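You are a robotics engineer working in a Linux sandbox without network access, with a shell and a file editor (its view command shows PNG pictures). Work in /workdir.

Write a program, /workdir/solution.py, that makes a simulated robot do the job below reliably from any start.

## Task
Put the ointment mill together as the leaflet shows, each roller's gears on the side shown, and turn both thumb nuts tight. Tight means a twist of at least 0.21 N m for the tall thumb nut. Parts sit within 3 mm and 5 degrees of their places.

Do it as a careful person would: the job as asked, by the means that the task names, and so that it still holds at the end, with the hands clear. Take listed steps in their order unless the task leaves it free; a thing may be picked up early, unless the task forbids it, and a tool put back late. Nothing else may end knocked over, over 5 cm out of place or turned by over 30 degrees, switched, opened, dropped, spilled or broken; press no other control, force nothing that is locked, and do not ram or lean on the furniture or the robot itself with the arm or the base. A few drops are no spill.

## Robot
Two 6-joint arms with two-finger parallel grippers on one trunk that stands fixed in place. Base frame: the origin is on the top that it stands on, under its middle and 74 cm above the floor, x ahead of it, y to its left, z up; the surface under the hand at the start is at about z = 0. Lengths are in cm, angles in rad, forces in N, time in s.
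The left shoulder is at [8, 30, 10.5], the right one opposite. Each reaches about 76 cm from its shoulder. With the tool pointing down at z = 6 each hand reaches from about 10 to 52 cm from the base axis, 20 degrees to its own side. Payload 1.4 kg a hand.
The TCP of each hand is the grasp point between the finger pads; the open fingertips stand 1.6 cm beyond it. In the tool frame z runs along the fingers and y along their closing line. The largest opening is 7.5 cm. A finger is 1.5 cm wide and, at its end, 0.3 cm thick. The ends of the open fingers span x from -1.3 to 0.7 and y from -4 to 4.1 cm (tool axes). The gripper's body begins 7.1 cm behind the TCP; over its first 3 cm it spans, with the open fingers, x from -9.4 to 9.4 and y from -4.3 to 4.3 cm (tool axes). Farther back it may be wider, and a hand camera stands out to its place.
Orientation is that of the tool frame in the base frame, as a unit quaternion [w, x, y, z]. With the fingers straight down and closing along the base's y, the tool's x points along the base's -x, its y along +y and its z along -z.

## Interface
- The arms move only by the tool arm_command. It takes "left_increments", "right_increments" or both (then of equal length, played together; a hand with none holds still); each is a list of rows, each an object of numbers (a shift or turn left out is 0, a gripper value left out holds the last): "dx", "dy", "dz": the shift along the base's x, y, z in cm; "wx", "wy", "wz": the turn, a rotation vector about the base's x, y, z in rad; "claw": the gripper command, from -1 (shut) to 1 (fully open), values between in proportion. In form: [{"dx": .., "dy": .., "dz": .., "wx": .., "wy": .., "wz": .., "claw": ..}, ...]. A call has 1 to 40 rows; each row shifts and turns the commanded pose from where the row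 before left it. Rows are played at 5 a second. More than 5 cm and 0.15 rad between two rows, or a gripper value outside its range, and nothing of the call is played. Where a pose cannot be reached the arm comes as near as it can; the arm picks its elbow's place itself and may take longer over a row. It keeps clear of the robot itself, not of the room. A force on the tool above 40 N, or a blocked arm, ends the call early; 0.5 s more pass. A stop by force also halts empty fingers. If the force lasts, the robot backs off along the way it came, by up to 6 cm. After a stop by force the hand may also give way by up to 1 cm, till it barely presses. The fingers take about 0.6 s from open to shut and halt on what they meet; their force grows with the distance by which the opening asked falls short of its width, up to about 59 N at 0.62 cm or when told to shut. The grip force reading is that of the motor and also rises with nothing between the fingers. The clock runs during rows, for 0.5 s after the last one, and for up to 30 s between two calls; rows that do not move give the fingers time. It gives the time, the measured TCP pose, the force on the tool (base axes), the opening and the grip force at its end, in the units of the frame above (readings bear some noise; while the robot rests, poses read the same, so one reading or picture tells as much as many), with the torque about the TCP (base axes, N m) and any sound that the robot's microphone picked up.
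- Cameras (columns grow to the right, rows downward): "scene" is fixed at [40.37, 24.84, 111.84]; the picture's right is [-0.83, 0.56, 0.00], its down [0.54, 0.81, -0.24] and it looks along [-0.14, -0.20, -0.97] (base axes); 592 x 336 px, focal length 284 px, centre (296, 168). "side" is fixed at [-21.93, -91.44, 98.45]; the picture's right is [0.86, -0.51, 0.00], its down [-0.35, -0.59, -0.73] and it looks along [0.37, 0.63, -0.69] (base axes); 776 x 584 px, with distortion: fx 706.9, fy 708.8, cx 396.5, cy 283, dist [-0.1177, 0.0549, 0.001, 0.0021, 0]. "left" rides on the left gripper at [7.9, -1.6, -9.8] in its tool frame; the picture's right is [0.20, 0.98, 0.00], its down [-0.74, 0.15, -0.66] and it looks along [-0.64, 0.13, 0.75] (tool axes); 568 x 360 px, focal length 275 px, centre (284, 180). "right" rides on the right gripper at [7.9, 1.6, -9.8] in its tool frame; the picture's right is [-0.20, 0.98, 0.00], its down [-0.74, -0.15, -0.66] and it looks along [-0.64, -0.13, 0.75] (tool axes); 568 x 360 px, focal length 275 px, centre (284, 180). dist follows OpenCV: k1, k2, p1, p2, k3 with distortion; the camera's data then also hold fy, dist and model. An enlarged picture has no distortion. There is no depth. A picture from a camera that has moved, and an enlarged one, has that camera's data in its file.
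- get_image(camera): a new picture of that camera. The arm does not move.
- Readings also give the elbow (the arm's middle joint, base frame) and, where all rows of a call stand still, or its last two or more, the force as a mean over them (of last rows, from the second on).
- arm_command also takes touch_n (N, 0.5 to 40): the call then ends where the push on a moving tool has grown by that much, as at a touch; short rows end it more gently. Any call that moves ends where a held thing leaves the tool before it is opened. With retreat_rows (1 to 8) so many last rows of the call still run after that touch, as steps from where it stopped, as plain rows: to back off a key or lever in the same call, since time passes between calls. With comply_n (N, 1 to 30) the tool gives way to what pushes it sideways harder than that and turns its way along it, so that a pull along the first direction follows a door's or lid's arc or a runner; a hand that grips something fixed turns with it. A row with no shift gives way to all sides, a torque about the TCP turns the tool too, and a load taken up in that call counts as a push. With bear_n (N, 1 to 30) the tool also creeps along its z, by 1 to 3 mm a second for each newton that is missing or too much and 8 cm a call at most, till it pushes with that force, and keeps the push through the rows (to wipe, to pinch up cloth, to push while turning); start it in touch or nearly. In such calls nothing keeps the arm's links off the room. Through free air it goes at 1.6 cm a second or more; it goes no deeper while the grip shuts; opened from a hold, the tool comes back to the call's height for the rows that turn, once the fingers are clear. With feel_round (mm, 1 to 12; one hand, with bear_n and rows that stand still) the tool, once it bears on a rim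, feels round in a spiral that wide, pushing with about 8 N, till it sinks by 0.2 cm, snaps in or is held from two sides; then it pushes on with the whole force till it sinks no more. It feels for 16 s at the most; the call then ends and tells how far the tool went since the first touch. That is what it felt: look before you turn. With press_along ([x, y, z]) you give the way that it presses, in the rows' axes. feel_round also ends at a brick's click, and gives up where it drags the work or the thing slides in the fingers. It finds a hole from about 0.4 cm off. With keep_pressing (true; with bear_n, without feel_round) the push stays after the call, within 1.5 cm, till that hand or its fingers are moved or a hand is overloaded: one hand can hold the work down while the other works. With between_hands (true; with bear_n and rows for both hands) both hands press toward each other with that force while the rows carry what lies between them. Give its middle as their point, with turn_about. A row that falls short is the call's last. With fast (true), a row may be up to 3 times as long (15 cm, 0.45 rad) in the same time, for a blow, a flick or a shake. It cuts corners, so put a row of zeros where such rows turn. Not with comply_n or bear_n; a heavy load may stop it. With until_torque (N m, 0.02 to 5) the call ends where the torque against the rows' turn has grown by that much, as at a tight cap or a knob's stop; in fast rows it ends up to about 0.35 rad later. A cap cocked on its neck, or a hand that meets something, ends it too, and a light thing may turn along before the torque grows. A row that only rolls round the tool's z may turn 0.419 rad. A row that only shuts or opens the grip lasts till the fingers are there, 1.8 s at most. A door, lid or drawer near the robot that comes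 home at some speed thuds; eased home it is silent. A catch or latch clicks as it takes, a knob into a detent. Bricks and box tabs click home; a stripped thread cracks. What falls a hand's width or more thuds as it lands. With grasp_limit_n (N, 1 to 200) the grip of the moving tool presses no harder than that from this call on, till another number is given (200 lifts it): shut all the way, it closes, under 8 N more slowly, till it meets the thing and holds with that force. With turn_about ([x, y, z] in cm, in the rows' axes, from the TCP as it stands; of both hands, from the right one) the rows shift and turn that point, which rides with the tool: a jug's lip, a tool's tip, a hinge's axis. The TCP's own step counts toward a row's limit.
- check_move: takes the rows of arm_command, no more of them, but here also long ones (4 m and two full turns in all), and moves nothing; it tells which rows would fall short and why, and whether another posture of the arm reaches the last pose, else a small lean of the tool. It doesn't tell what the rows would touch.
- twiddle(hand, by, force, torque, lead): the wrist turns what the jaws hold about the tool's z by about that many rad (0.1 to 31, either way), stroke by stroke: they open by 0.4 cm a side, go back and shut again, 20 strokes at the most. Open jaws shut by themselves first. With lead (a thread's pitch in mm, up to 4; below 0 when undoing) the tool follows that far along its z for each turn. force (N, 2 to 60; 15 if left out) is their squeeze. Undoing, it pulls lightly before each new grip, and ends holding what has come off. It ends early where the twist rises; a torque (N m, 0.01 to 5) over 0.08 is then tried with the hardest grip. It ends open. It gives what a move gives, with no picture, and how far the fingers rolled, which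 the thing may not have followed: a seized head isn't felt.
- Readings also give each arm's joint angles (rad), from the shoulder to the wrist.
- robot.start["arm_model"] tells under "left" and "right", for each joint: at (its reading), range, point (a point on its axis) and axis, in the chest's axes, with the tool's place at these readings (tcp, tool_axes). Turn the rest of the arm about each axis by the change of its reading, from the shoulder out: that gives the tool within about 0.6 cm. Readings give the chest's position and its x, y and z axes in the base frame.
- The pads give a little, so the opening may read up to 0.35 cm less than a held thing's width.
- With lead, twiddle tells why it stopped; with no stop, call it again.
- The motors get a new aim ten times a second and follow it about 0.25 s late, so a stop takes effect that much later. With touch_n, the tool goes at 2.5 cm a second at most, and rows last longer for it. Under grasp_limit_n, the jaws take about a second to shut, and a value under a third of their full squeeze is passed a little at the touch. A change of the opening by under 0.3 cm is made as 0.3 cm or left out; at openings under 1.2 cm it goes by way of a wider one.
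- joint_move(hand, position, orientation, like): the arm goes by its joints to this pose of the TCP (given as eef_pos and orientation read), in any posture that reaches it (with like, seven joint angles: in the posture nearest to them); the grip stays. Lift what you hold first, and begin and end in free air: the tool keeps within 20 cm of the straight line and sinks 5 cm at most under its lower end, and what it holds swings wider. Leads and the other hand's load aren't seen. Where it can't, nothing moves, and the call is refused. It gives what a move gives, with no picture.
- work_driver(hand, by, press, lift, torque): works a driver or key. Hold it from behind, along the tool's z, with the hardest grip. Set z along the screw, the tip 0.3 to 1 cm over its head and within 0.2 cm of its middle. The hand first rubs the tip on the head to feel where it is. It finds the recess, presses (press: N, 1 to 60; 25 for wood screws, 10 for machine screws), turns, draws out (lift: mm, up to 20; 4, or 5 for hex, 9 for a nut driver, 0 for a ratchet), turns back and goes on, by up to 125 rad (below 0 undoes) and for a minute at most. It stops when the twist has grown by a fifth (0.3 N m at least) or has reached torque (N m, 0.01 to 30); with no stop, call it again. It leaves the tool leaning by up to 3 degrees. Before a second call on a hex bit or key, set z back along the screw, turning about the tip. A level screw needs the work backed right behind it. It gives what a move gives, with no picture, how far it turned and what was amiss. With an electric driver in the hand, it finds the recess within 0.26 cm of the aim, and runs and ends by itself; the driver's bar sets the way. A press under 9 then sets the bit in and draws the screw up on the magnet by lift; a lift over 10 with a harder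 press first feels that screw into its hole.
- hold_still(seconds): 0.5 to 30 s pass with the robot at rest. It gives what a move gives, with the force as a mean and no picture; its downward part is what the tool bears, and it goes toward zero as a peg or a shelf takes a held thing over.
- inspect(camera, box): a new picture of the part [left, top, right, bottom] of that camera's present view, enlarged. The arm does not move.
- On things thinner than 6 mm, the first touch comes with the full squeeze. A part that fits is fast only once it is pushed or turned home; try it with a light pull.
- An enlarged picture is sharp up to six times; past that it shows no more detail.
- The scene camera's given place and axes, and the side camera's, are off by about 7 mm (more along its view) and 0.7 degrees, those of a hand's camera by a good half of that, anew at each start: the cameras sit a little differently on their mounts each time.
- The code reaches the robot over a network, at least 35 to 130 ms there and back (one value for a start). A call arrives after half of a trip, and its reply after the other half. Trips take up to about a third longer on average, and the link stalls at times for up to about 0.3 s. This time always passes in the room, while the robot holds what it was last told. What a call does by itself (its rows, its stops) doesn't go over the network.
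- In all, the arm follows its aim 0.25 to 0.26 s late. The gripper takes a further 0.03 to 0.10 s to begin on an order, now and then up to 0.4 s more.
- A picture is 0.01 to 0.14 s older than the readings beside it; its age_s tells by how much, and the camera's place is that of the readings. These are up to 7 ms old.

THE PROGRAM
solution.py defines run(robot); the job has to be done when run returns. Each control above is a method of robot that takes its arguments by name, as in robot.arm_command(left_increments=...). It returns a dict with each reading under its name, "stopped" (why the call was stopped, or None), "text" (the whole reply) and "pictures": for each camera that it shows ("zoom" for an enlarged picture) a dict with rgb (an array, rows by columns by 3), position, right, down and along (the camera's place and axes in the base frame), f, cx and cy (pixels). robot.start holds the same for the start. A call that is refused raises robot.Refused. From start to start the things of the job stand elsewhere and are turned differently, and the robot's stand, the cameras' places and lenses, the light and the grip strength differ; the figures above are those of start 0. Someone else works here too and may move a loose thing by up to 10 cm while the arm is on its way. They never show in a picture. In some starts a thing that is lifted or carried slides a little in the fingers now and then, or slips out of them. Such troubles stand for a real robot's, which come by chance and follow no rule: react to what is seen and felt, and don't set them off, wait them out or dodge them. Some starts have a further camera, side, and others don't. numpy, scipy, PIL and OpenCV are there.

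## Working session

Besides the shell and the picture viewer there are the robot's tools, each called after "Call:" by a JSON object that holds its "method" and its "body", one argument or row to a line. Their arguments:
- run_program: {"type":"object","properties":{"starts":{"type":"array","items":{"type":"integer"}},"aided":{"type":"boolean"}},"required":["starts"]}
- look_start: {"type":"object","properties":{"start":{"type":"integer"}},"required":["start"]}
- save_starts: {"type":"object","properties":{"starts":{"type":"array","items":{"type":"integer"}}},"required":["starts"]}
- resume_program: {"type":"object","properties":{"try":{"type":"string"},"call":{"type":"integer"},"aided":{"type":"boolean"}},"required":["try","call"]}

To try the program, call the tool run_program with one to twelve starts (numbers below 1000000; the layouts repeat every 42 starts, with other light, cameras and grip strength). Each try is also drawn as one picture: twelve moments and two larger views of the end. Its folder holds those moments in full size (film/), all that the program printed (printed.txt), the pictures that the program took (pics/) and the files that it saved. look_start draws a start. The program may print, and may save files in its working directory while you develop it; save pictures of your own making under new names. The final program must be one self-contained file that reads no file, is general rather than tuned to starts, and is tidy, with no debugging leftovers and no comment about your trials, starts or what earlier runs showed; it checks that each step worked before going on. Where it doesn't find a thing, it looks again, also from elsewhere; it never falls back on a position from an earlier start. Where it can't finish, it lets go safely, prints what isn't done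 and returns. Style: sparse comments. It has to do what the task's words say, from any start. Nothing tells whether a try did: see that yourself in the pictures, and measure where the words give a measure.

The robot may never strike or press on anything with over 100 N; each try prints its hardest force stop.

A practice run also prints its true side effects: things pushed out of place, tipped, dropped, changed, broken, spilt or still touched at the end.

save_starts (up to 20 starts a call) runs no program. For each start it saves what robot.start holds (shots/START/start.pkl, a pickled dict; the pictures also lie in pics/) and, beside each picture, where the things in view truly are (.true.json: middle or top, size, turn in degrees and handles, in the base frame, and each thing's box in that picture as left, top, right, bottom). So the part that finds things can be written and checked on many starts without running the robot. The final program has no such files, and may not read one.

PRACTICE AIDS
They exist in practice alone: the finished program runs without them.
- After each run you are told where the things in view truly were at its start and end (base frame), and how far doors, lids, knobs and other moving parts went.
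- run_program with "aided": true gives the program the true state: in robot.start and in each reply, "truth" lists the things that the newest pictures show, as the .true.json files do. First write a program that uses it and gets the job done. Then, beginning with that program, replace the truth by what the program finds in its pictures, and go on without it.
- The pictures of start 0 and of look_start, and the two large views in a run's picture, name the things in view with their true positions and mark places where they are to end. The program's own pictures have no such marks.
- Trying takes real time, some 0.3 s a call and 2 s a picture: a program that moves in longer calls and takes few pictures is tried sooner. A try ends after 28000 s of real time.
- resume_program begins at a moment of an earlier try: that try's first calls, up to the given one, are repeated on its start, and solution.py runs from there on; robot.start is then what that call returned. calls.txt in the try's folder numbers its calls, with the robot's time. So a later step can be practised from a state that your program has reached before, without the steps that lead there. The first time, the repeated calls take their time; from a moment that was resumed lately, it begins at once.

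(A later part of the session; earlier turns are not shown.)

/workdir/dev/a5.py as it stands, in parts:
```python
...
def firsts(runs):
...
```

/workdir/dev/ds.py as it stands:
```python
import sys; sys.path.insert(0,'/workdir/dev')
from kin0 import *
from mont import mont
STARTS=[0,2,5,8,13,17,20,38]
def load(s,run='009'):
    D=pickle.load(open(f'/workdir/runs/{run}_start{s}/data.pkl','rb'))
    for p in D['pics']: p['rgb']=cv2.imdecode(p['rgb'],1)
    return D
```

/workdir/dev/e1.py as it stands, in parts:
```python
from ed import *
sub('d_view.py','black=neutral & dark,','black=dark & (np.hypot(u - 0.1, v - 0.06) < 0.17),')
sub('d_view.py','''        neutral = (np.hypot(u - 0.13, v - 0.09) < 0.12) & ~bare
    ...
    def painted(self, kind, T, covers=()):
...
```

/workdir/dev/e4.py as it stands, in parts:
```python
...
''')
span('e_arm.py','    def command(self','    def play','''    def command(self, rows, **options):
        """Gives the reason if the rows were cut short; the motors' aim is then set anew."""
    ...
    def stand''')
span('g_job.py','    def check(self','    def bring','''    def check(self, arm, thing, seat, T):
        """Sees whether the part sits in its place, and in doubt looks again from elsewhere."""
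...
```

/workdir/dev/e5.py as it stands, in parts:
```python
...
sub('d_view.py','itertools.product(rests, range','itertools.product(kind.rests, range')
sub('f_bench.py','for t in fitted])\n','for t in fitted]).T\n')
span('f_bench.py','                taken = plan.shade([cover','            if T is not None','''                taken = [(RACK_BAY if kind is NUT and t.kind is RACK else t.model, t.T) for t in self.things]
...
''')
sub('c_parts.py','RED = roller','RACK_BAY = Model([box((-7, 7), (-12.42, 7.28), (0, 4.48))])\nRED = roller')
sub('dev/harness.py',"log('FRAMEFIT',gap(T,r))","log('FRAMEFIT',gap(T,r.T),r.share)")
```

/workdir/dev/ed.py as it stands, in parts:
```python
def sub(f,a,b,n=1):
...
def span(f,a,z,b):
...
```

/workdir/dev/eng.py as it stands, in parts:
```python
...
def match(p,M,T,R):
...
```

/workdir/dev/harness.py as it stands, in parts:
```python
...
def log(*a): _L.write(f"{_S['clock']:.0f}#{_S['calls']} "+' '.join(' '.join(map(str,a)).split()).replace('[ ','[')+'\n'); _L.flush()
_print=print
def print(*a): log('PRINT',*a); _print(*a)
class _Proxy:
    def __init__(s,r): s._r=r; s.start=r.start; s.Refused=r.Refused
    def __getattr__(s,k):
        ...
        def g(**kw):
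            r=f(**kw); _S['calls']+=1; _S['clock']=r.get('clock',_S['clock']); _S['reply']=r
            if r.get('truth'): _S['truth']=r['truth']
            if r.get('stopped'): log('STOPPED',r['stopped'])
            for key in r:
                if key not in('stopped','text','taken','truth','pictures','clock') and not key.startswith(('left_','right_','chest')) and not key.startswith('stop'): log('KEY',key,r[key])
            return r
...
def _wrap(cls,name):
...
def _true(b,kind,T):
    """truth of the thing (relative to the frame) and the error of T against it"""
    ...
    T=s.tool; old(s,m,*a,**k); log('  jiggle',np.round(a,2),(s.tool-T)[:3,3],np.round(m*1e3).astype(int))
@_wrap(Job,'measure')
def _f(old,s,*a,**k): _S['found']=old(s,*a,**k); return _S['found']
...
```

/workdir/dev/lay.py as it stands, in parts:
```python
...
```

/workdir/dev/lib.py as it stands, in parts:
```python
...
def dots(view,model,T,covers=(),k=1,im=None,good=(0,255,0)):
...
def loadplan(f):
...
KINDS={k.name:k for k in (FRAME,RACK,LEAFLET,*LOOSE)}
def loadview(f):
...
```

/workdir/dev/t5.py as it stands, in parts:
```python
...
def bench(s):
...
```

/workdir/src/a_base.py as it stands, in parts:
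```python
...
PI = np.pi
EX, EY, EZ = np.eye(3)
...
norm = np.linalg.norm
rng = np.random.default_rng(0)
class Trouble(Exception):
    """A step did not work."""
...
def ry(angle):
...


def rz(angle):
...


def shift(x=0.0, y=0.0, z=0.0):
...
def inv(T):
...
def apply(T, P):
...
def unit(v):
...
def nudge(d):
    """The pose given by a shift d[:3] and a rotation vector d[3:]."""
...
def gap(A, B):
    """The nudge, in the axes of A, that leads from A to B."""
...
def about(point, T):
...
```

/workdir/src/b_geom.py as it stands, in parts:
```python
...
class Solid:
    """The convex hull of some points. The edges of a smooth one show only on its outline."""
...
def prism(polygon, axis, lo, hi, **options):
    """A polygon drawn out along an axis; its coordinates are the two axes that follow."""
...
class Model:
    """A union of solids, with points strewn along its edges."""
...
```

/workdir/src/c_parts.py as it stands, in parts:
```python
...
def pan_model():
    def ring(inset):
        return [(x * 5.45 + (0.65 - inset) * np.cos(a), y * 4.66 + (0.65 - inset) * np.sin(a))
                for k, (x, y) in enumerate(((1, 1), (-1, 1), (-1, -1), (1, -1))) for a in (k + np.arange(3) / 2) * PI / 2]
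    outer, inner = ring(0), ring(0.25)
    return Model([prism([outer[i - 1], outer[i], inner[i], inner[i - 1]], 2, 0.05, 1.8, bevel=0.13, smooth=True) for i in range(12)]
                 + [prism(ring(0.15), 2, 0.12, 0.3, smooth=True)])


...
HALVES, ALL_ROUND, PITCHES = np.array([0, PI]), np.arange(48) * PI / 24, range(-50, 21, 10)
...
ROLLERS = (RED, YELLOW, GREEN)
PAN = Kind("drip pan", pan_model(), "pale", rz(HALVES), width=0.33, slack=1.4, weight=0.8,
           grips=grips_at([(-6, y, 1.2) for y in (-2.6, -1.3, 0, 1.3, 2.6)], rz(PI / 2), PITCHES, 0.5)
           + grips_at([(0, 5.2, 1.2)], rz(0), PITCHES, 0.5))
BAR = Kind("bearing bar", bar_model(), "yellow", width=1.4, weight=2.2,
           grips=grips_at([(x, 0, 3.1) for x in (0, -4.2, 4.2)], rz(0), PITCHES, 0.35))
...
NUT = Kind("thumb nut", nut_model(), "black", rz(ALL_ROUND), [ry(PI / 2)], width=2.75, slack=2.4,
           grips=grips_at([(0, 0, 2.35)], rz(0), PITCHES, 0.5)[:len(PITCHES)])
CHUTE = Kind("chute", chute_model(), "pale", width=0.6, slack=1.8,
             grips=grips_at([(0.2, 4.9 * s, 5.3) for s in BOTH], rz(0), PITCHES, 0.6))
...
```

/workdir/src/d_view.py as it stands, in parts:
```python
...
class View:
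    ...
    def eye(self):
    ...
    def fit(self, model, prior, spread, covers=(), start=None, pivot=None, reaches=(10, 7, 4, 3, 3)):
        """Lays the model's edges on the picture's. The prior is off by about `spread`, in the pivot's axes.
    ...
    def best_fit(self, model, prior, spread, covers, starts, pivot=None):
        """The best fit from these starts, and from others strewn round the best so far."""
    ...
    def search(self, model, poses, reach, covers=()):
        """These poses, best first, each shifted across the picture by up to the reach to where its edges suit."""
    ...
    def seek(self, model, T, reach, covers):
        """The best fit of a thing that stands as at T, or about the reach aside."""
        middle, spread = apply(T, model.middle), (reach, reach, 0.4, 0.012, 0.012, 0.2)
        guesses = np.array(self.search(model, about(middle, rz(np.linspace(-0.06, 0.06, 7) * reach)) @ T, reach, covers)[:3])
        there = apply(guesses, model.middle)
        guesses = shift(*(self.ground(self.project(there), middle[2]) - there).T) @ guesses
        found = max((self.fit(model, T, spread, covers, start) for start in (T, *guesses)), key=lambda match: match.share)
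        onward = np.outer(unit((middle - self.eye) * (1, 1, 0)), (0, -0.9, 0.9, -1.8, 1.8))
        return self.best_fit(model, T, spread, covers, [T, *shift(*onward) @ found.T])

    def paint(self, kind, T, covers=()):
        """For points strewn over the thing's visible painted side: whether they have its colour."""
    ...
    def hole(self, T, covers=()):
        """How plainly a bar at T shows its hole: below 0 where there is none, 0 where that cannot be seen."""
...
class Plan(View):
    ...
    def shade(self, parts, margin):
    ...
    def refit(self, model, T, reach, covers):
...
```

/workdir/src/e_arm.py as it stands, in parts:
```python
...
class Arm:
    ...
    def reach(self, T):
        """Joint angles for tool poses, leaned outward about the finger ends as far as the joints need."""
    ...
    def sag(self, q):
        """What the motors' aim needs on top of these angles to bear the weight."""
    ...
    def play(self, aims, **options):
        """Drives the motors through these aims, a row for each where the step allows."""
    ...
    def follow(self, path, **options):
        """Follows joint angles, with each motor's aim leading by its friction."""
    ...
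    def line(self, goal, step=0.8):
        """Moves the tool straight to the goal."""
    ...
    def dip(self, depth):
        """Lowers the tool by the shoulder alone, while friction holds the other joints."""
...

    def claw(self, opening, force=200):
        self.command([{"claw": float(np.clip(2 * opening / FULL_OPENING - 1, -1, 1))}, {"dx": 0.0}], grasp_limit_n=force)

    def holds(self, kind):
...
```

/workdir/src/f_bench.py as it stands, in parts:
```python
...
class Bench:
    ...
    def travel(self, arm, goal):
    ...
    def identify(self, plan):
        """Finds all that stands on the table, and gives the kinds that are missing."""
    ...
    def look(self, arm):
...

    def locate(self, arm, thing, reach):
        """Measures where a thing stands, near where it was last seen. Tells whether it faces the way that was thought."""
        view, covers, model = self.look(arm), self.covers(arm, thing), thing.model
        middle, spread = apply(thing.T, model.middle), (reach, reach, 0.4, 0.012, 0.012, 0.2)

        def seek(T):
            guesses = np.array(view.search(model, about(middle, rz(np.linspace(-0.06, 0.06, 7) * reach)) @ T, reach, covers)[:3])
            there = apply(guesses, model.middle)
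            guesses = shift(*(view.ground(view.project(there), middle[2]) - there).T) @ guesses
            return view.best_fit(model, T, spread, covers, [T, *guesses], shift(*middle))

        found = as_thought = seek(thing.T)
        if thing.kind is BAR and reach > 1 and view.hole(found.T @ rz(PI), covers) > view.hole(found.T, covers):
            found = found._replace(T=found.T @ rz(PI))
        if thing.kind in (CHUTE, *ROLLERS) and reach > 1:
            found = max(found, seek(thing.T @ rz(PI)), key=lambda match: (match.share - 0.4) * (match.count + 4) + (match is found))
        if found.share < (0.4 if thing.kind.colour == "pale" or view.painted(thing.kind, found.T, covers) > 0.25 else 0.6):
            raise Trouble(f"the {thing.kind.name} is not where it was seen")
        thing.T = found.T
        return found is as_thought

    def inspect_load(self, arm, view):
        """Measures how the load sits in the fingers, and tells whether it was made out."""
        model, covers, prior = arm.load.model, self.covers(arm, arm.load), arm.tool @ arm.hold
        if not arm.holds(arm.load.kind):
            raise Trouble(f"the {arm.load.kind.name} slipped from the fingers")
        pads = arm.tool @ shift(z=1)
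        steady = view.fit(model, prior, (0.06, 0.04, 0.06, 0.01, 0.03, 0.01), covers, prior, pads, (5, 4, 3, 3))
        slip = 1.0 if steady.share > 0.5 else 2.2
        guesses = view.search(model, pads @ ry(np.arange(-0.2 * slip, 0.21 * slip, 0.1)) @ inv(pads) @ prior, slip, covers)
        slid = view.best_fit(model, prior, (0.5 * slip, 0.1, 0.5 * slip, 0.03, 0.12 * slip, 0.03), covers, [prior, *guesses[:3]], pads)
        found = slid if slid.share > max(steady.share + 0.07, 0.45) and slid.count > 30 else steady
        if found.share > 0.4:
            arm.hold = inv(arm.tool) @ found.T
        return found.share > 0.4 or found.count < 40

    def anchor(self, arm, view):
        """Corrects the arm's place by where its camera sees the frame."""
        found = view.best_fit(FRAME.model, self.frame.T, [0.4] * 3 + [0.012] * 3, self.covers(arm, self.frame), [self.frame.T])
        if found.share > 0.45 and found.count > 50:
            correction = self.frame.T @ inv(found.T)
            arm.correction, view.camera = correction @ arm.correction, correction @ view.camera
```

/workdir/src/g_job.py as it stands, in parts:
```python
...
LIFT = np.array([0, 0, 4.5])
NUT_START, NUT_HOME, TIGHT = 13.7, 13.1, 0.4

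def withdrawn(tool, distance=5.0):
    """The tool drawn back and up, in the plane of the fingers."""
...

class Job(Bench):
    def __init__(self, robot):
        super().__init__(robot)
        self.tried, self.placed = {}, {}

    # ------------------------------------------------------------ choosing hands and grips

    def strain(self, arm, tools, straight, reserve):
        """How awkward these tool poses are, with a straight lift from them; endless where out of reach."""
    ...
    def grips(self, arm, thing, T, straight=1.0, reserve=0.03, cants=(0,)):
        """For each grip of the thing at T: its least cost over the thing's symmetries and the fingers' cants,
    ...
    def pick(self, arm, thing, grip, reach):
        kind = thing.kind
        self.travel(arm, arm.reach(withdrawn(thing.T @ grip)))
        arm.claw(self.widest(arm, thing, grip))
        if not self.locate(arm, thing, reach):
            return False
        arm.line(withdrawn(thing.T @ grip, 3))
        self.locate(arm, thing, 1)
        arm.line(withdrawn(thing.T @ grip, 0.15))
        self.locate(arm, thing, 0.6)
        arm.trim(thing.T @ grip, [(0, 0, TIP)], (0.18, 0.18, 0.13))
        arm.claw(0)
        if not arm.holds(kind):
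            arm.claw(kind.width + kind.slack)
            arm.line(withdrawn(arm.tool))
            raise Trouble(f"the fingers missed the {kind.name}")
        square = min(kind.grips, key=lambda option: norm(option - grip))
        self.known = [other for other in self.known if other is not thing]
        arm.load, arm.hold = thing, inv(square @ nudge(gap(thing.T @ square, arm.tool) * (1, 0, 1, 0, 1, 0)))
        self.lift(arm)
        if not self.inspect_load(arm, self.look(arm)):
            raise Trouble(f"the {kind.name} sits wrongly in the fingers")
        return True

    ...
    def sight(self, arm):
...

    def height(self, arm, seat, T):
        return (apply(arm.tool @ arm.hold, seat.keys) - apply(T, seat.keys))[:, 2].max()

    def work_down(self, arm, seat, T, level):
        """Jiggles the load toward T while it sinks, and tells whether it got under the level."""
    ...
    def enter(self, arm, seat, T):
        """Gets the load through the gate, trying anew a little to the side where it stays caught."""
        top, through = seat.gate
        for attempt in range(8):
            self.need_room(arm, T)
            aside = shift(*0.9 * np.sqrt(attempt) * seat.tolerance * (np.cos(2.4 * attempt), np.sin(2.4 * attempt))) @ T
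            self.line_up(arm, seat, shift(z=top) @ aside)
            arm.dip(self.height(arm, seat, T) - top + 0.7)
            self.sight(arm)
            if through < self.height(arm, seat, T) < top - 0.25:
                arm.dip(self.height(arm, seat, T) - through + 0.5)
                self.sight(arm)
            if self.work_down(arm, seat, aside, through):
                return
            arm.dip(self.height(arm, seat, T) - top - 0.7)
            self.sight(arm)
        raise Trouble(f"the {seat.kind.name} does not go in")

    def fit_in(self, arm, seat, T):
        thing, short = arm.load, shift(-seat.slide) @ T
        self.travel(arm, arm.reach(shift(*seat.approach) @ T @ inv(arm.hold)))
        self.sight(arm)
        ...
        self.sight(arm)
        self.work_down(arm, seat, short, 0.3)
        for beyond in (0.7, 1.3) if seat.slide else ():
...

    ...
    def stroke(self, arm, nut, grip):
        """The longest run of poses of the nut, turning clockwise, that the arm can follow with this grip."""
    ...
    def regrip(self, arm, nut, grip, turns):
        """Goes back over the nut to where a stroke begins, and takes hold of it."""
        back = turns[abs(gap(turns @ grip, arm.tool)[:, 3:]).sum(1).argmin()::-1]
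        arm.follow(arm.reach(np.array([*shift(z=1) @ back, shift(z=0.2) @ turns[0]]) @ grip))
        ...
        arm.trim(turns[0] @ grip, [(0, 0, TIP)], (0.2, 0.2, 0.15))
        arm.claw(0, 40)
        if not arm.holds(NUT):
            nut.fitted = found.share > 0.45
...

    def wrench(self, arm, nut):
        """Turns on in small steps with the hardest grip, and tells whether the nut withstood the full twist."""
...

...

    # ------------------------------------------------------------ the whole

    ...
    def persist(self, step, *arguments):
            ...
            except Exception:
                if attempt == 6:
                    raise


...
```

```bash
cd /workdir && cat > dev/a6.py <<'E'
exec(open('/workdir/dev/a5.py').read().split("if __name__")[0])
res=collections.defaultdict(list); R=np.random.default_rng(1)
for v in firsts([int(a) for a in sys.argv[1:]]):
    x=v.d['fits'][0]; k=KINDS[x['name']]
    ref=v.seek(k.model,shift(*(x['T']-x['prior'])[:2,3])@x['prior'],3,x['covers'])
    if norm((ref.T-x['T'])[:3,3])>.7: print('changed',v.file[19:],k.name,round(x['share'],2),round(ref.share,2))
    for lo,hi in((0,3),(4,10)):
        a=R.uniform(0,7); P=shift(*R.uniform(lo,hi)*np.array([np.cos(a),np.sin(a)]))@shift(*(ref.T-x['prior'])[:2,3])@x['prior']
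        f=v.seek(k.model,P,3,x['covers']); res[k.name,lo].append((norm(apply(f.T-ref.T,k.model.middle)),f.share,v.painted(k,f.T,x['covers']),f.count,norm((f.T-P)[:2,3])))
for key,r in res.items():
    r=np.array(r); ok=r[:,0]<.7; print(key,'right',ok.sum(),'of',len(r),'min',r[ok,1:3].min(0) if ok.any() else '','wrong:',' '.join('%.0f:q%.0fp%.0fd%.0f'%(e,q*100,p*100,d) for e,q,p,n,d in r[~ok] if q>.4))
E
time (python3 dev/a6.py 24 > /tmp/o1 & python3 dev/a6.py 23 > /tmp/o2; wait); cat /tmp/o1; grep -E "changed|wrong: ." /tmp/o2
```

```text
changed tart89/v019.pkl drip pan 0.54 0.71
changed tart95/v019.pkl drip pan 0.48 0.57
('drip pan', 0) right 6 of 9 min [0.65 0.81] wrong: 2:q62p83d3 2:q49p86d4 2:q74p88d1
('drip pan', 4) right 0 of 9 min  wrong: 12:q51p5d4 2:q43p80d4 2:q64p88d6 11:q49p21d3 11:q55p25d8 12:q60p19d3 2:q50p73d5 1:q43p73d3 9:q46p46d2
('red roller', 0) right 8 of 8 min [0.76 0.77] wrong: 
('red roller', 4) right 2 of 8 min [0.76 0.78] wrong: 2:q48p82d5 2:q44p86d3 7:q49p7d0 7:q48p14d5 7:q44p2d1
('yellow roller', 0) right 8 of 8 min [0.63 0.78] wrong: 
('yellow roller', 4) right 0 of 8 min  wrong: 14:q48p2d7 11:q51p2d3 2:q40p55d3 3:q41p8d5 2:q49p48d7 8:q45p2d1 11:q45p1d4
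('green roller', 0) right 7 of 8 min [0.63 0.67] wrong: 1:q60p63d2
('green roller', 4) right 2 of 8 min [0.65 0.73] wrong: 7:q45p3d0 4:q42p12d2 6:q44p1d4 7:q43p1d1
('bearing bar', 0) right 21 of 21 min [0.68 0.46] wrong: 
('bearing bar', 4) right 2 of 21 min [0.76 0.51] wrong: 13:q43p4d6 4:q60p50d10 6:q61p15d3 2:q45p4d3 4:q65p52d2 7:q57p3d3 4:q48p36d4 4:q58p58d4 4:q64p53d3 4:q57p40d5 4:q58p59d1 4:q57p6d5 8:q49p1d0
('hopper', 0) right 8 of 8 min [0.8  0.96] wrong: 
('hopper', 4) right 0 of 8 min  wrong: 3:q55p87d3
('thumb nut', 0) right 16 of 16 min [0.79 0.68] wrong: 
('thumb nut', 4) right 3 of 16 min [0.84 0.75] wrong: 4:q42p1d3 2:q41p54d4 10:q44p5d2 7:q44p45d3
('chute', 0) right 10 of 10 min [0.82 0.9 ] wrong: 
('chute', 4) right 0 of 10 min  wrong: 2:q55p90d4 7:q50p81d3 7:q44p88d0
changed tart44/v017.pkl drip pan 0.47 0.6
changed tart47/v045.pkl yellow roller 0.51 0.69
('drip pan', 0) right 7 of 9 min [0.6  0.81] wrong: 1:q69p87d4 2:q61p76d4
('drip pan', 4) right 0 of 9 min  wrong: 2:q69p86d3 10:q46p34d4 10:q46p15d4 2:q72p81d7 4:q50p62d3
('red roller', 4) right 0 of 6 min  wrong: 7:q50p7d3 7:q49p9d2 8:q62p9d1 1:q47p72d3 9:q43p2d2
('yellow roller', 4) right 2 of 8 min [0.67 0.85] wrong: 3:q48p10d4 11:q44p2d5 7:q45p2d3
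('green roller', 4) right 1 of 6 min [0.63 0.62] wrong: 11:q53p9d4 5:q45p1d6
('bearing bar', 0) right 12 of 13 min [0.7  0.51] wrong: 3:q66p63d1
('bearing bar', 4) right 1 of 13 min [0.84 0.52] wrong: 5:q67p95d4 1:q68p53d4 4:q62p62d2 4:q66p63d1 4:q58p46d5 9:q45p4d4 1:q66p63d5 2:q42p19d6 4:q42p2d2
('hopper', 4) right 1 of 8 min [0.86 0.99] wrong: 1:q47p53d4 4:q52p83d3
('thumb nut', 4) right 0 of 6 min  wrong: 9:q41p3d6 1:q46p56d5
real	1m11.940s
user	2m13.058s
sys	0m3.124s
```

```bash
cd /workdir && cat > dev/a7.py <<'E'
exec(open('/workdir/dev/a5.py').read().split("if __name__")[0])
ims=[]
for v in firsts((23,24)):
    x=v.d['fits'][0]; k=KINDS[x['name']]
    if k is not PAN: continue
    P=shift(*(x['T']-x['prior'])[:2,3])@x['prior']; ref=v.seek(k.model,P,3,x['covers']); away=unit((ref.T[:3,3]-v.eye)*(1,1,0)); seen=[]
    for d in np.arange(-3,3.1,.5):
      for z in (-.4,0,.4):
        f=v.fit(k.model,P,(3,3,.4,.012,.012,.2),x['covers'],shift(*away*d+z*EZ)@ref.T)
        seen.append((f.share,v.painted(k,f.T,x['covers']),(f.T-ref.T)[:3,3]@away,f.T[2,3],f.T))
    seen.sort(key=lambda s:-s[0]); u=[]
    for s in seen:
        if all(abs(s[2]-t[2])>.6 for t in u): u.append(s)
    print(v.file[23:-4],'eye z %.0f'%v.eye[2],' | '.join('q%.0f p%.0f d%.1f z%.1f'%(s[0]*100,s[1]*100,s[2],s[3]) for s in u[:3]))
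    if len(ims)<6 and v.file[23:25] in ('44','95','88'):
        for s in u[:2]: ims.append(dots(v,k.model,s[4],x['covers'])[::-1,::-1][100:])
cv2.imwrite('dev/m.png',np.vstack([np.hstack(ims[i:i+2]) for i in range(0,len(ims),2)]))
E
python3 dev/a7.py
```

```text
44/v017 eye z 11 q66 p86 d-0.8 z0.4 | q59 p76 d-1.4 z-0.7 | q58 p84 d0.0 z-0.5
46/v016 eye z 13 q67 p81 d-0.0 z-0.2 | q59 p94 d0.7 z-0.4 | q54 p71 d-1.0 z-0.5
47/v019 eye z 11 q80 p87 d0.0 z-0.1 | q66 p81 d-1.7 z0.6 | q65 p80 d-0.9 z-0.7
52/v018 eye z 11 q80 p87 d-0.0 z-0.5 | q65 p82 d-1.0 z-0.1 | q64 p97 d0.8 z-0.9
53/v018 eye z 15 q72 p82 d0.0 z-0.3 | q54 p98 d1.5 z-0.9 | q51 p73 d-1.1 z-0.3
53/v033 eye z 13 q71 p81 d0.0 z-0.2 | q55 p71 d-1.2 z0.4 | q54 p93 d0.9 z-0.6
55/v019 eye z 12 q74 p85 d-0.1 z-0.3 | q64 p79 d-1.6 z0.4 | q63 p93 d0.6 z-0.4
56/v020 eye z 14 q73 p82 d-0.0 z-0.2 | q62 p94 d1.0 z-0.7 | q57 p74 d-1.0 z0.3
59/v019 eye z 13 q74 p82 d-0.0 z-0.0 | q60 p89 d0.8 z-0.3 | q56 p98 d1.9 z-0.6
101/v016 eye z 13 q71 p83 d-0.0 z-0.2 | q61 p94 d1.1 z-0.6 | q58 p76 d-1.5 z0.5
80/v019 eye z 12 q80 p89 d-0.5 z0.3 | q72 p97 d0.2 z0.0 | q71 p86 d-1.1 z-0.7
86/v016 eye z 12 q74 p89 d0.0 z-0.2 | q66 p85 d-0.8 z0.2 | q65 p97 d0.6 z-0.3
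88/v016 eye z 14 q65 p88 d-0.0 z-0.2 | q56 p94 d0.7 z-0.3 | q53 p76 d-1.2 z-0.3
89/v019 eye z 12 q72 p81 d0.0 z-0.2 | q67 p80 d-0.7 z0.1 | q53 p68 d-2.7 z0.6
89/v033 eye z 14 q71 p84 d0.0 z-0.2 | q61 p95 d0.8 z-0.4 | q60 p99 d1.5 z-0.8
94/v016 eye z 12 q73 p85 d0.3 z-0.4 | q62 p80 d-1.2 z-0.1 | q57 p73 d-3.1 z0.1
95/v019 eye z 15 q71 p82 d0.0 z-0.2 | q57 p99 d1.4 z-0.7 | q47 p71 d-1.0 z-0.2
97/v016 eye z 12 q77 p92 d0.0 z-0.3 | q72 p88 d-0.6 z-0.0 | q66 p86 d-1.4 z-0.5
```

View /workdir/dev/m.png

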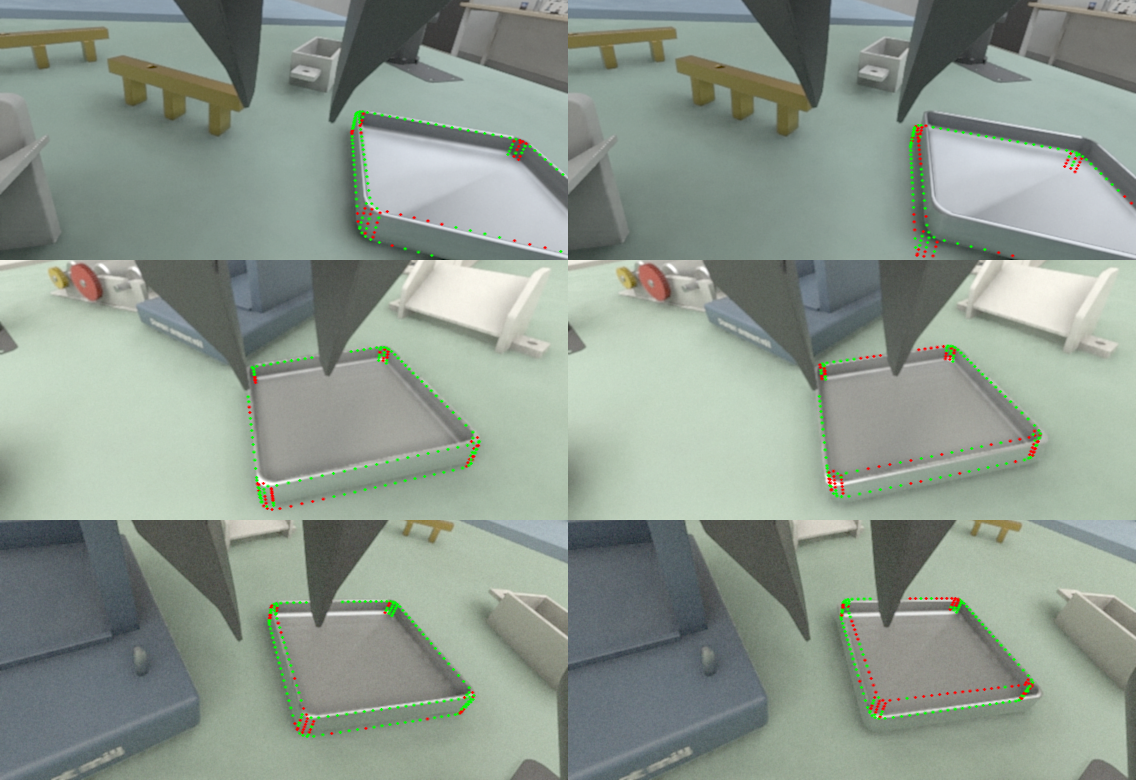

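```bash
cd /workdir && grep -h -A12 '"drip pan"' shots/0/pics/*scene*.true.json | tr -d ' \n' | cut -c1-200; echo; cat > dev/a8.py <<'E'
exec(open('/workdir/dev/lib.py').read())
V=[]
for f in sorted(glob.glob('/workdir/runs/024_start*/v0[123]?.pkl')):
    v=loadview(f); x=[x for x in v.d['fits'] if x['name']=='drip pan' and x['share']>.62]
    if x: V.append((v,x[-1]))
V=V[::2]; print(len(V))
def mk(a,b,r,w,z0,z1,bev,tap):
    def ring(inset):
        return [(x * (a-r) + (r - inset) * np.cos(t), y * (b-r) + (r - inset) * np.sin(t))
                for k, (x, y) in enumerate(((1, 1), (-1, 1), (-1, -1), (1, -1))) for t in (k + np.arange(3) / 2) * PI / 2]
    o, i_, o2,i2 = ring(0), ring(w), ring(tap), ring(w+tap)
    return Model([Solid([(*p,z1) for p in (o[i - 1], o[i], i_[i], i_[i - 1])]+[(*p,z0) for p in (o2[i - 1], o2[i], i2[i], i2[i - 1])], bevel=bev, smooth=True) for i in range(12)] + [prism(ring(0.15+tap), 2, z0+.07, z0+0.25, smooth=True)])
def ev(p):
    m=mk(*p); r=[]
    for v,x in V:
        f=v.fit(m,x['T'],(.5,.5,.5,.03,.03,.03),x['covers'],reaches=(5,4,3,3)); ray=unit(apply(x['T'],m.middle)-v.eye); r.append((f.share,apply(f.T-x['T'],m.middle)@ray))
    return np.mean(r,0)
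p=np.array([6.1,5.31,.65,.25,.05,1.8,.13,0]); best=ev(p); print(best*100)
for it in range(3):
    for i,s in enumerate((.05,.05,.12,.05,.07,.05,.04,.06)):
        for sg in (1,-1):
            while 1:
                q=p.copy(); q[i]+=sg*s/(1+it//2)
                try: e=ev(q)
                except Exception: break
                if e[0]<best[0]+.001: break
                p,best=q,e
    print(p,best*100,flush=True)
E
time python3 dev/a8.py
```

```text
{"time_s":0.0,"things":[{"name":"drippan","centre":[16.4,-15.5,0.9],"size":[10.6,12.2,1.8],"yaw":-34.0,"tilt":0,"foot_top_z":[0.0,1.8],"box":[280,110,306,139]},{"name":"outletchute","centre":[37.1,-18

44
[68.49  0.86]
[6.1  5.31 0.65 0.2  0.05 1.8  0.13 0.  ] [68.85 -1.  ]
[6.1  5.31 0.65 0.2  0.05 1.8  0.13 0.  ] [68.85 -1.  ]
[6.1  5.31 0.65 0.2  0.05 1.8  0.13 0.  ] [68.85 -1.  ]
real	0m23.709s
user	0m23.980s
sys	0m0.180s
```

```bash
cd /workdir && sed -i '/^for it in range/,$d' dev/a8.py && cat >> dev/a8.py <<'E'
for q in ([6.02,5.21,.65,.2,.05,1.78,.13,0],[6.05,5.22,.65,.2,.05,1.78,.13,0],[6.0,5.22,.65,.2,.05,1.78,.13,0],[6.1,5.2,.65,.2,.05,1.8,.13,0],[6.1,5.31,.65,.3,.05,1.8,.25,0.1]): print(q,ev(q)*100)
E
python3 dev/a8.py
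```

```text
44
[68.49  0.86]
[6.02, 5.21, 0.65, 0.2, 0.05, 1.78, 0.13, 0] [ 68.17 -20.87]
[6.05, 5.22, 0.65, 0.2, 0.05, 1.78, 0.13, 0] [ 68.4  -16.35]
[6.0, 5.22, 0.65, 0.2, 0.05, 1.78, 0.13, 0] [ 68.34 -23.46]
[6.1, 5.2, 0.65, 0.2, 0.05, 1.8, 0.13, 0] [67.46 -6.98]
[6.1, 5.31, 0.65, 0.3, 0.05, 1.8, 0.25, 0.1] [ 65.63 -17.37]
```

```bash
cd /workdir/dev && cat > e2.py <<'E'
from ed import *
sub('c_parts.py','x * 5.45 + (0.65 - inset) * np.cos(a), y * 4.66','x * 5.35 + (0.65 - inset) * np.cos(a), y * 4.57')
sub('c_parts.py','ring(0), ring(0.25)','ring(0), ring(0.2)')
sub('c_parts.py','2, 0.05, 1.8, bevel=0.13','2, 0.05, 1.78, bevel=0.13')
sub('c_parts.py','(-6, y, 1.2)','(-5.92, y, 1.2)'); sub('c_parts.py','(0, 5.2, 1.2)','(0, 5.14, 1.2)')
sub('d_view.py','''        onward = np.outer(unit((middle - self.eye) * (1, 1, 0)), (0, -0.9, 0.9, -1.8, 1.8))
        return self.best_fit(model, T, spread, covers, [T, *shift(*onward) @ found.T])
''','''        onward = np.outer(unit((middle - self.eye) * (1, 1, 0)), np.linspace(-2.8, 2.8, 20)) + rng.normal(0, 0.25, (3, 20))
        lengthwise = np.outer(found.T[:3, 0], (0, -4.2, 4.2))
        return self.best_fit(model, T, spread, covers, [T, *shift(*np.c_[lengthwise, onward]) @ found.T])
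''')
span('f_bench.py','    def locate(','    def anchor(','''    def locate(self, arm, thing, reach):
        """Measures where a thing stands, near where it was last seen. Tells whether it stands much as was thought."""
        view, covers, kind, before = self.look(arm), self.covers(arm, thing), thing.kind, thing.T

        def evidence(match):
            return (match.share - 0.4) * match.count + 0.5 * (view.paint(kind, match.T, covers) - 0.4).sum() * (kind in ROLLERS)

        found = view.seek(kind.model, before, reach, covers)
        if kind is BAR and reach > 1 and view.hole(found.T @ rz(PI), covers) > view.hole(found.T, covers):
            found = found._replace(T=found.T @ rz(PI))
        if kind in (CHUTE, *ROLLERS) and reach > 1:
            found = max(found, view.seek(kind.model, before @ rz(PI), reach, covers), key=evidence)
        if found.share < (0.5 if view.painted(kind, found.T, covers) > 0.35 else 0.68):
            raise Trouble(f"the {kind.name} is not where it was seen")
        thing.T = found.T
        return norm(apply(found.T - before, kind.model.corners), axis=1).max() < 3

    def inspect_load(self, arm, view):
        """Measures how the load sits in the fingers, and tells whether it was made out."""
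        model, covers, prior = arm.load.model, self.covers(arm, arm.load), arm.tool @ arm.hold
        if not arm.holds(arm.load.kind):
            raise Trouble(f"the {arm.load.kind.name} slipped from the fingers")
        pads = arm.tool @ shift(z=1)
        steady = view.fit(model, prior, (0.06, 0.04, 0.06, 0.01, 0.03, 0.01), covers, prior, pads, (5, 4, 3, 3))
        slip, tries = (1.0, 2) if steady.share > 0.58 else (2.2, 30)
        spread = np.array([0.5 * slip, 0.1, 0.5 * slip, 0.03, 0.12 * slip, 0.03])
        guesses = view.search(model, pads @ ry(np.arange(-0.2 * slip, 0.21 * slip, 0.1)) @ inv(pads) @ prior, slip, covers)[:3]
        guesses += [pads @ nudge(d) @ inv(pads) @ prior for d in rng.normal(0, 0.7 * spread, (tries, 6))]
        slid = view.best_fit(model, prior, spread, covers, [prior, *guesses], pads)
        found = slid if slid.share > max(steady.share + 0.07, 0.45) and slid.count > 0.7 * steady.count else steady
        if found.share > 0.4:
            arm.hold = inv(arm.tool) @ found.T
        return found.share > 0.4 or found.count < 40

''')
sub('g_job.py','NUT_START, NUT_HOME, TIGHT = 13.7, 13.1, 0.4','''NUT_START, NUT_HOME = 13.7, 13.1
FREE_TWIST, FULL_TWIST = 0.19, 0.48  # N m as read, of which about 0.12 is the joints' friction''')
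sub('g_job.py','''        top, through = seat.gate
        for attempt in range(8):''','''        top, through = seat.gate
        level = through
        for attempt in range(8):''')
sub('g_job.py','''            if through < self.height(arm, seat, T) < top - 0.25:
                arm.dip(self.height(arm, seat, T) - through + 0.5)
                self.sight(arm)
            if self.work_down(arm, seat, aside, through):
                return
''','''            level = np.clip(self.height(arm, seat, T) - top + through - 0.15, level, through + 0.2)
            if through < self.height(arm, seat, T) < top - 0.25:
                arm.dip(self.height(arm, seat, T) - through + 0.5)
                self.sight(arm)
            if self.work_down(arm, seat, aside, level) and abs(self.offsets(arm, seat, T).mean(0)[:2]).max() < 0.85:
                return
''')
sub('g_job.py','''    def height(self, arm, seat, T):
        return (apply(arm.tool @ arm.hold, seat.keys) - apply(T, seat.keys))[:, 2].max()
''','''    def offsets(self, arm, seat, T):
        return apply(arm.tool @ arm.hold - T, seat.keys)

    def height(self, arm, seat, T):
        return self.offsets(arm, seat, T)[:, 2].max()
''')
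sub('g_job.py','self.work_down(arm, seat, short, 0.3)','self.work_down(arm, seat, short, 0.1 if seat.kind is NUT else 0.3)')
sub('g_job.py','        arm.claw(0, 40)\n','        arm.claw(0)\n')
span('g_job.py','    def wrench(','    # ------------------------------------------------------------ the whole','''    def withstands(self, arm, nut):
        """Turns on in small steps while the nut resists, and tells whether it took the full twist."""
        for q in arm.reach(about(nut.T[:3, 3], rz(-np.arange(0.09, 0.7, 0.04))) @ arm.tool):
            arm.play([q - arm.offset + arm.sag(q)] * 2)
            if not FREE_TWIST < arm.moment[2] < FULL_TWIST:
                break
        return arm.moment[2] >= FULL_TWIST

    def tighten(self, nut):
        """Runs the nut down with a grip that slips before the thread is strained, till it withstands two grips in a row."""
        grip = NUT.grips[PITCHES.index(-30)]
        turns, arm = max(((self.stroke(arm, nut, grip), arm) for arm in self.arms), key=lambda pair: len(pair[0]))
        self.travel(arm, arm.reach(withdrawn(turns[len(turns) // 2] @ grip)))
        arm.claw(NUT.width + NUT.slack)
        self.anchor(arm, self.look(arm))
        arm.line(shift(z=1) @ turns[len(turns) // 2] @ grip)
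        held = 0
        for _ in range(36):
            self.regrip(arm, nut, grip, turns[held * len(turns) // 3:])
            held = held + 1 if self.withstands(arm, nut) else 0
            ahead = ALL_ROUND[1:len(turns) - nearest(turns @ grip, arm.tool)]
            if len(ahead) and arm.moment[2] <= FREE_TWIST:
                arm.follow(arm.reach(about(nut.T[:3, 3], rz(-ahead)) @ arm.tool), grasp_limit_n=30)
            if arm.moment[2] > FREE_TWIST:
                arm.play([arm.read])
            arm.claw(NUT.width + NUT.slack)
            if held == 2:
                break
        arm.line(withdrawn(arm.tool))
        if held < 2 or nut.T[2, 3] > NUT_HOME + 0.5:
            raise Trouble("the thumb nut does not screw down tight")

''')
sub('g_job.py','back = turns[abs(gap(turns @ grip, arm.tool)[:, 3:]).sum(1).argmin()::-1]','back = turns[nearest(turns @ grip, arm.tool)::-1]')
sub('g_job.py','''class Job(Bench):''','''def nearest(poses, T):
    """Which of the poses is turned most like T."""
    return norm(gap(poses, T)[:, 3:], axis=1).argmin()


class Job(Bench):''')
sub('g_job.py','if attempt == 6:','if attempt == 9:')
sub('e_arm.py','def claw(self, opening, force=200):','def claw(self, opening):'); sub('e_arm.py','grasp_limit_n=force','grasp_limit_n=200')
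sub('dev/harness.py',"and not key.startswith('stop'):","and not key.startswith('stop') and 'joints allow' not in key and 'times;' not in key:")
sub('dev/harness.py',"@_wrap(Job,'measure')","""@_wrap(Job,'withstands')
def _f(old,s,arm,nut):
    c=_S['calls']; r=old(s,arm,nut); log('TWIST',r,_S['calls']-c,arm.moment[2],'z %.2f'%nut.T[2,3],_true(s,NUT,nut.T)[:32]); return r
@_wrap(Job,'measure')""")
E
python3 e2.py; cd ..; python3 dev/a6.py 24 > /tmp/o1 & python3 dev/t9.py '02[34]*' ; wait; sed 's/[0-9]*:q4[0-9]p[0-9]*d[0-9]* *//g; s/[0-9]*:q[0-9]*p[012]\?[0-9]d[0-9]* *//g' /tmp/o1
```

```text
44 23_ 1 [] [] 1 9s
46 23_ 1 [] ['leaflet 1.1 6'] 2 9s
47 23_ 3 [] [] 3 9s
52 23_ 3 [] [] 3 8s
53 23_ 3 [] [] 2 9s
55 23_ 3 [] [] 1 10s
56 23_ 3 [] [] 1 9s
59 23_ 3 [] ['chute 1.1 0', 'hopper 1.1 0'] 2 9s
101 4_s 1 [] [] 1 9s
80 24_ 3 [] [] 3 9s
86 24_ 1 [] [] 2 9s
88 24_ 1 [] [] 1 8s
89 24_ 3 [] [] 3 9s
94 24_ 1 [] ['leaflet 0.8 5', 'thumb nut 31.1 90'] 1 9s
95 24_ 3 [] [] 2 9s
97 24_ 1 [] ['bearing bar 1.0 0'] 1 8s
changed tart89/v019.pkl drip pan 0.54 0.74
changed tart95/v019.pkl drip pan 0.48 0.73
('drip pan', 0) right 5 of 9 min [0.63 0.84] wrong: 1:q67p89d2 1:q71p82d1 2:q75p93d1
('drip pan', 4) right 1 of 9 min [0.73 0.83] wrong: 1:q61p91d5 2:q66p90d6 2:q56p77d4 10:q55p44d4
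('red roller', 0) right 8 of 8 min [0.76 0.79] wrong: 
('red roller', 4) right 2 of 8 min [0.79 0.79] wrong: 
('yellow roller', 0) right 8 of 8 min [0.63 0.76] wrong: 
('yellow roller', 4) right 2 of 8 min [0.7  0.89] wrong: 
('green roller', 0) right 7 of 8 min [0.68 0.65] wrong: 1:q50p57d1
('green roller', 4) right 2 of 8 min [0.75 0.68] wrong: 
('bearing bar', 0) right 21 of 21 min [0.68 0.43] wrong: 
('bearing bar', 4) right 8 of 21 min [0.68 0.44] wrong: 4:q69p75d5 5:q59p60d3 2:q64p49d6 
('hopper', 0) right 8 of 8 min [0.81 0.92] wrong: 
('hopper', 4) right 1 of 8 min [0.91 0.98] wrong: 4:q64p69d4 2:q62p92d4 2:q54p80d5
('thumb nut', 0) right 16 of 16 min [0.79 0.62] wrong: 
('thumb nut', 4) right 3 of 16 min [0.84 0.73] wrong: 8:q51p32d2
('chute', 0) right 10 of 10 min [0.82 0.93] wrong: 
('chute', 4) right 1 of 10 min [0.85 0.93] wrong: 7:q52p80d3 
```

```bash
cd /workdir && grep identify runs/024_start94/log.txt | cut -c1-60; cat > dev/a9.py <<'E'
exec(open('/workdir/dev/a5.py').read().split("if __name__")[0])
ims=[]
for v in firsts((23,24)):
    x=v.d['fits'][0]; k=KINDS[x['name']]
    if k is not PAN: continue
    ref=v.seek(k.model,shift(*(x['T']-x['prior'])[:2,3])@x['prior'],3,x['covers']); P=shift(*(ref.T-x['prior'])[:2,3])@x['prior']
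    F=sorted((v.seek(k.model,shift(*rng.uniform(-2,2,2))@P,3,x['covers']) for _ in range(6)),key=lambda f:-f.share)
    bad=[f for f in F if norm((f.T-F[0].T)[:3,3])>.6]
    if bad:
        print(v.file[23:-4],round(F[0].share,2),[(round(f.share,2),(f.T-F[0].T)[:3,3].round(1)) for f in bad][:3],len(bad))
        ims+=[dots(v,k.model,f.T,x['covers'])[::-1,::-1][100:] for f in (F[0],bad[0])]
ims=ims[:8]
cv2.imwrite('dev/m.png',cv2.resize(np.vstack([np.hstack(ims[i:i+2]) for i in range(0,len(ims),2)]),None,fx=.8,fy=.8,interpolation=cv2.INTER_AREA))
E
python3 dev/a9.py | sed 's/np.float..//g; s/array//g' &
cat > dev/a2.py <<'E'
exec(open('/workdir/dev/t5.py').read().split("if __name__")[0])
j=bench(0); j.things=[]; plan=loadplan(sys.argv[1]); print([k.name for k in j.identify(plan)])
th=[t for t in j.things if t.kind.colour and t.kind is not NUT]
taken=plan.shade([(t.model,t.T) for t in th],3); covers=[(t.model,t.T,0) for t in th]; seen=[]
for s,T in plan.guesses(NUT,taken)[:24]:
    if any(norm(T[:3,3]-p)<.3 for p in seen): continue
    seen.append(T[:3,3]); f=plan.fit(NUT.model,T,plan.FLAT,covers); r=plan.refit(NUT.model,f.T,1,covers); print('%.2f'%s,T[:3,3],round(T[2,2]),'%.2f'%f.share,f.count,'%.2f'%r.share)
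E
python3 dev/a2.py runs/024_start94/plan001.pkl; wait
```

```text
18#12 identify v1 13s missing ['thumb nut'] frame[-1.8 -2.4]
1378#1186 identify v144 4s missing [] frame[0.4 0.4]1 leafle
[]
0.55 [47.68 41.95  1.38] 0 0.66 56 0.65
0.54 [46.47 44.73  1.38] 0 0.65 62 0.64
0.53 [46.8  44.67  1.38] 0 0.57 57 0.63
0.52 [46.82 41.7   1.38] 0 0.54 62 0.61
0.49 [46.8  43.35 -0.  ] 1 0.47 39 0.59
0.49 [19.01 55.92 -0.  ] 1 0.83 64 0.83
0.49 [48.51 36.52  1.38] 0 0.48 42 0.58
0.48 [48.49 39.49  1.38] 0 0.54 59 0.53
0.47 [49.14 36.81  1.38] 0 0.50 48 0.61
0.46 [47.36 39.1   1.38] 0 0.57 56 0.66
0.45 [17.34 54.92  1.38] 0 0.54 80 0.60
0.44 [19.88 57.46  1.38] 0 0.50 64 0.54
0.43 [48.12 38.22 -0.  ] 1 0.54 44 0.59
0.43 [18.87 54.1   1.38] 0 0.49 73 0.53
0.42 [18.74 57.89  1.38] 0 0.48 79 0.67
44/v017 0.64 [((0.61), ([-0.9, -0.2, -0.3])), ((0.61), ([-2. , -2.2, -1. ])), ((0.57), ([ 0.8,  0.7, -0.6]))] 3
46/v016 0.7 [((0.57), ([-0.5,  0.5, -0. ])), ((0.56), ([ 0.1,  0.6, -0.3])), ((0.55), ([ 0.1,  0.8, -0.2]))] 3
47/v019 0.78 [((0.71), ([-1.1,  0.1,  0. ])), ((0.66), ([ 0.5,  0.5, -0.4]))] 2
55/v019 0.76 [((0.75), ([ 2. ,  0.9, -0.1])), ((0.75), ([ 2. ,  0.9, -0.1])), ((0.75), ([ 2. ,  0.9, -0.1]))] 4
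56/v020 0.72 [((0.62), ([ 0.2,  0.6, -0.3])), ((0.62), ([ 0.2,  0.6, -0.3])), ((0.59), ([-0.7, -0.5,  0. ]))] 4
59/v019 0.76 [((0.64), ([ 0.7,  0.3, -0.3])), ((0.61), ([-0.1, -0.8, -0.3]))] 2
101/v016 0.74 [((0.7), ([ 0.6,  0.2, -0.3])), ((0.66), ([0.5, 0.8, 0.1])), ((0.56), ([ 0.2,  0.9, -0.2]))] 3
80/v019 0.79 [((0.75), ([-0.6,  0. ,  0.3]))] 1
86/v016 0.75 [((0.72), ([-1. , -1.6,  0. ])), ((0.71), ([-1. , -1.6,  0. ])), ((0.62), ([-0.5, -1.4, -0.2]))] 3
89/v019 0.74 [((0.71), ([ 0.4, -0.8, -0.4])), ((0.71), ([ 0.5, -0.8, -0.4])), ((0.71), ([ 0.5, -0.8, -0.5]))] 5
95/v019 0.73 [((0.58), ([ 1.4, -0.8, -0.8]))] 1
```

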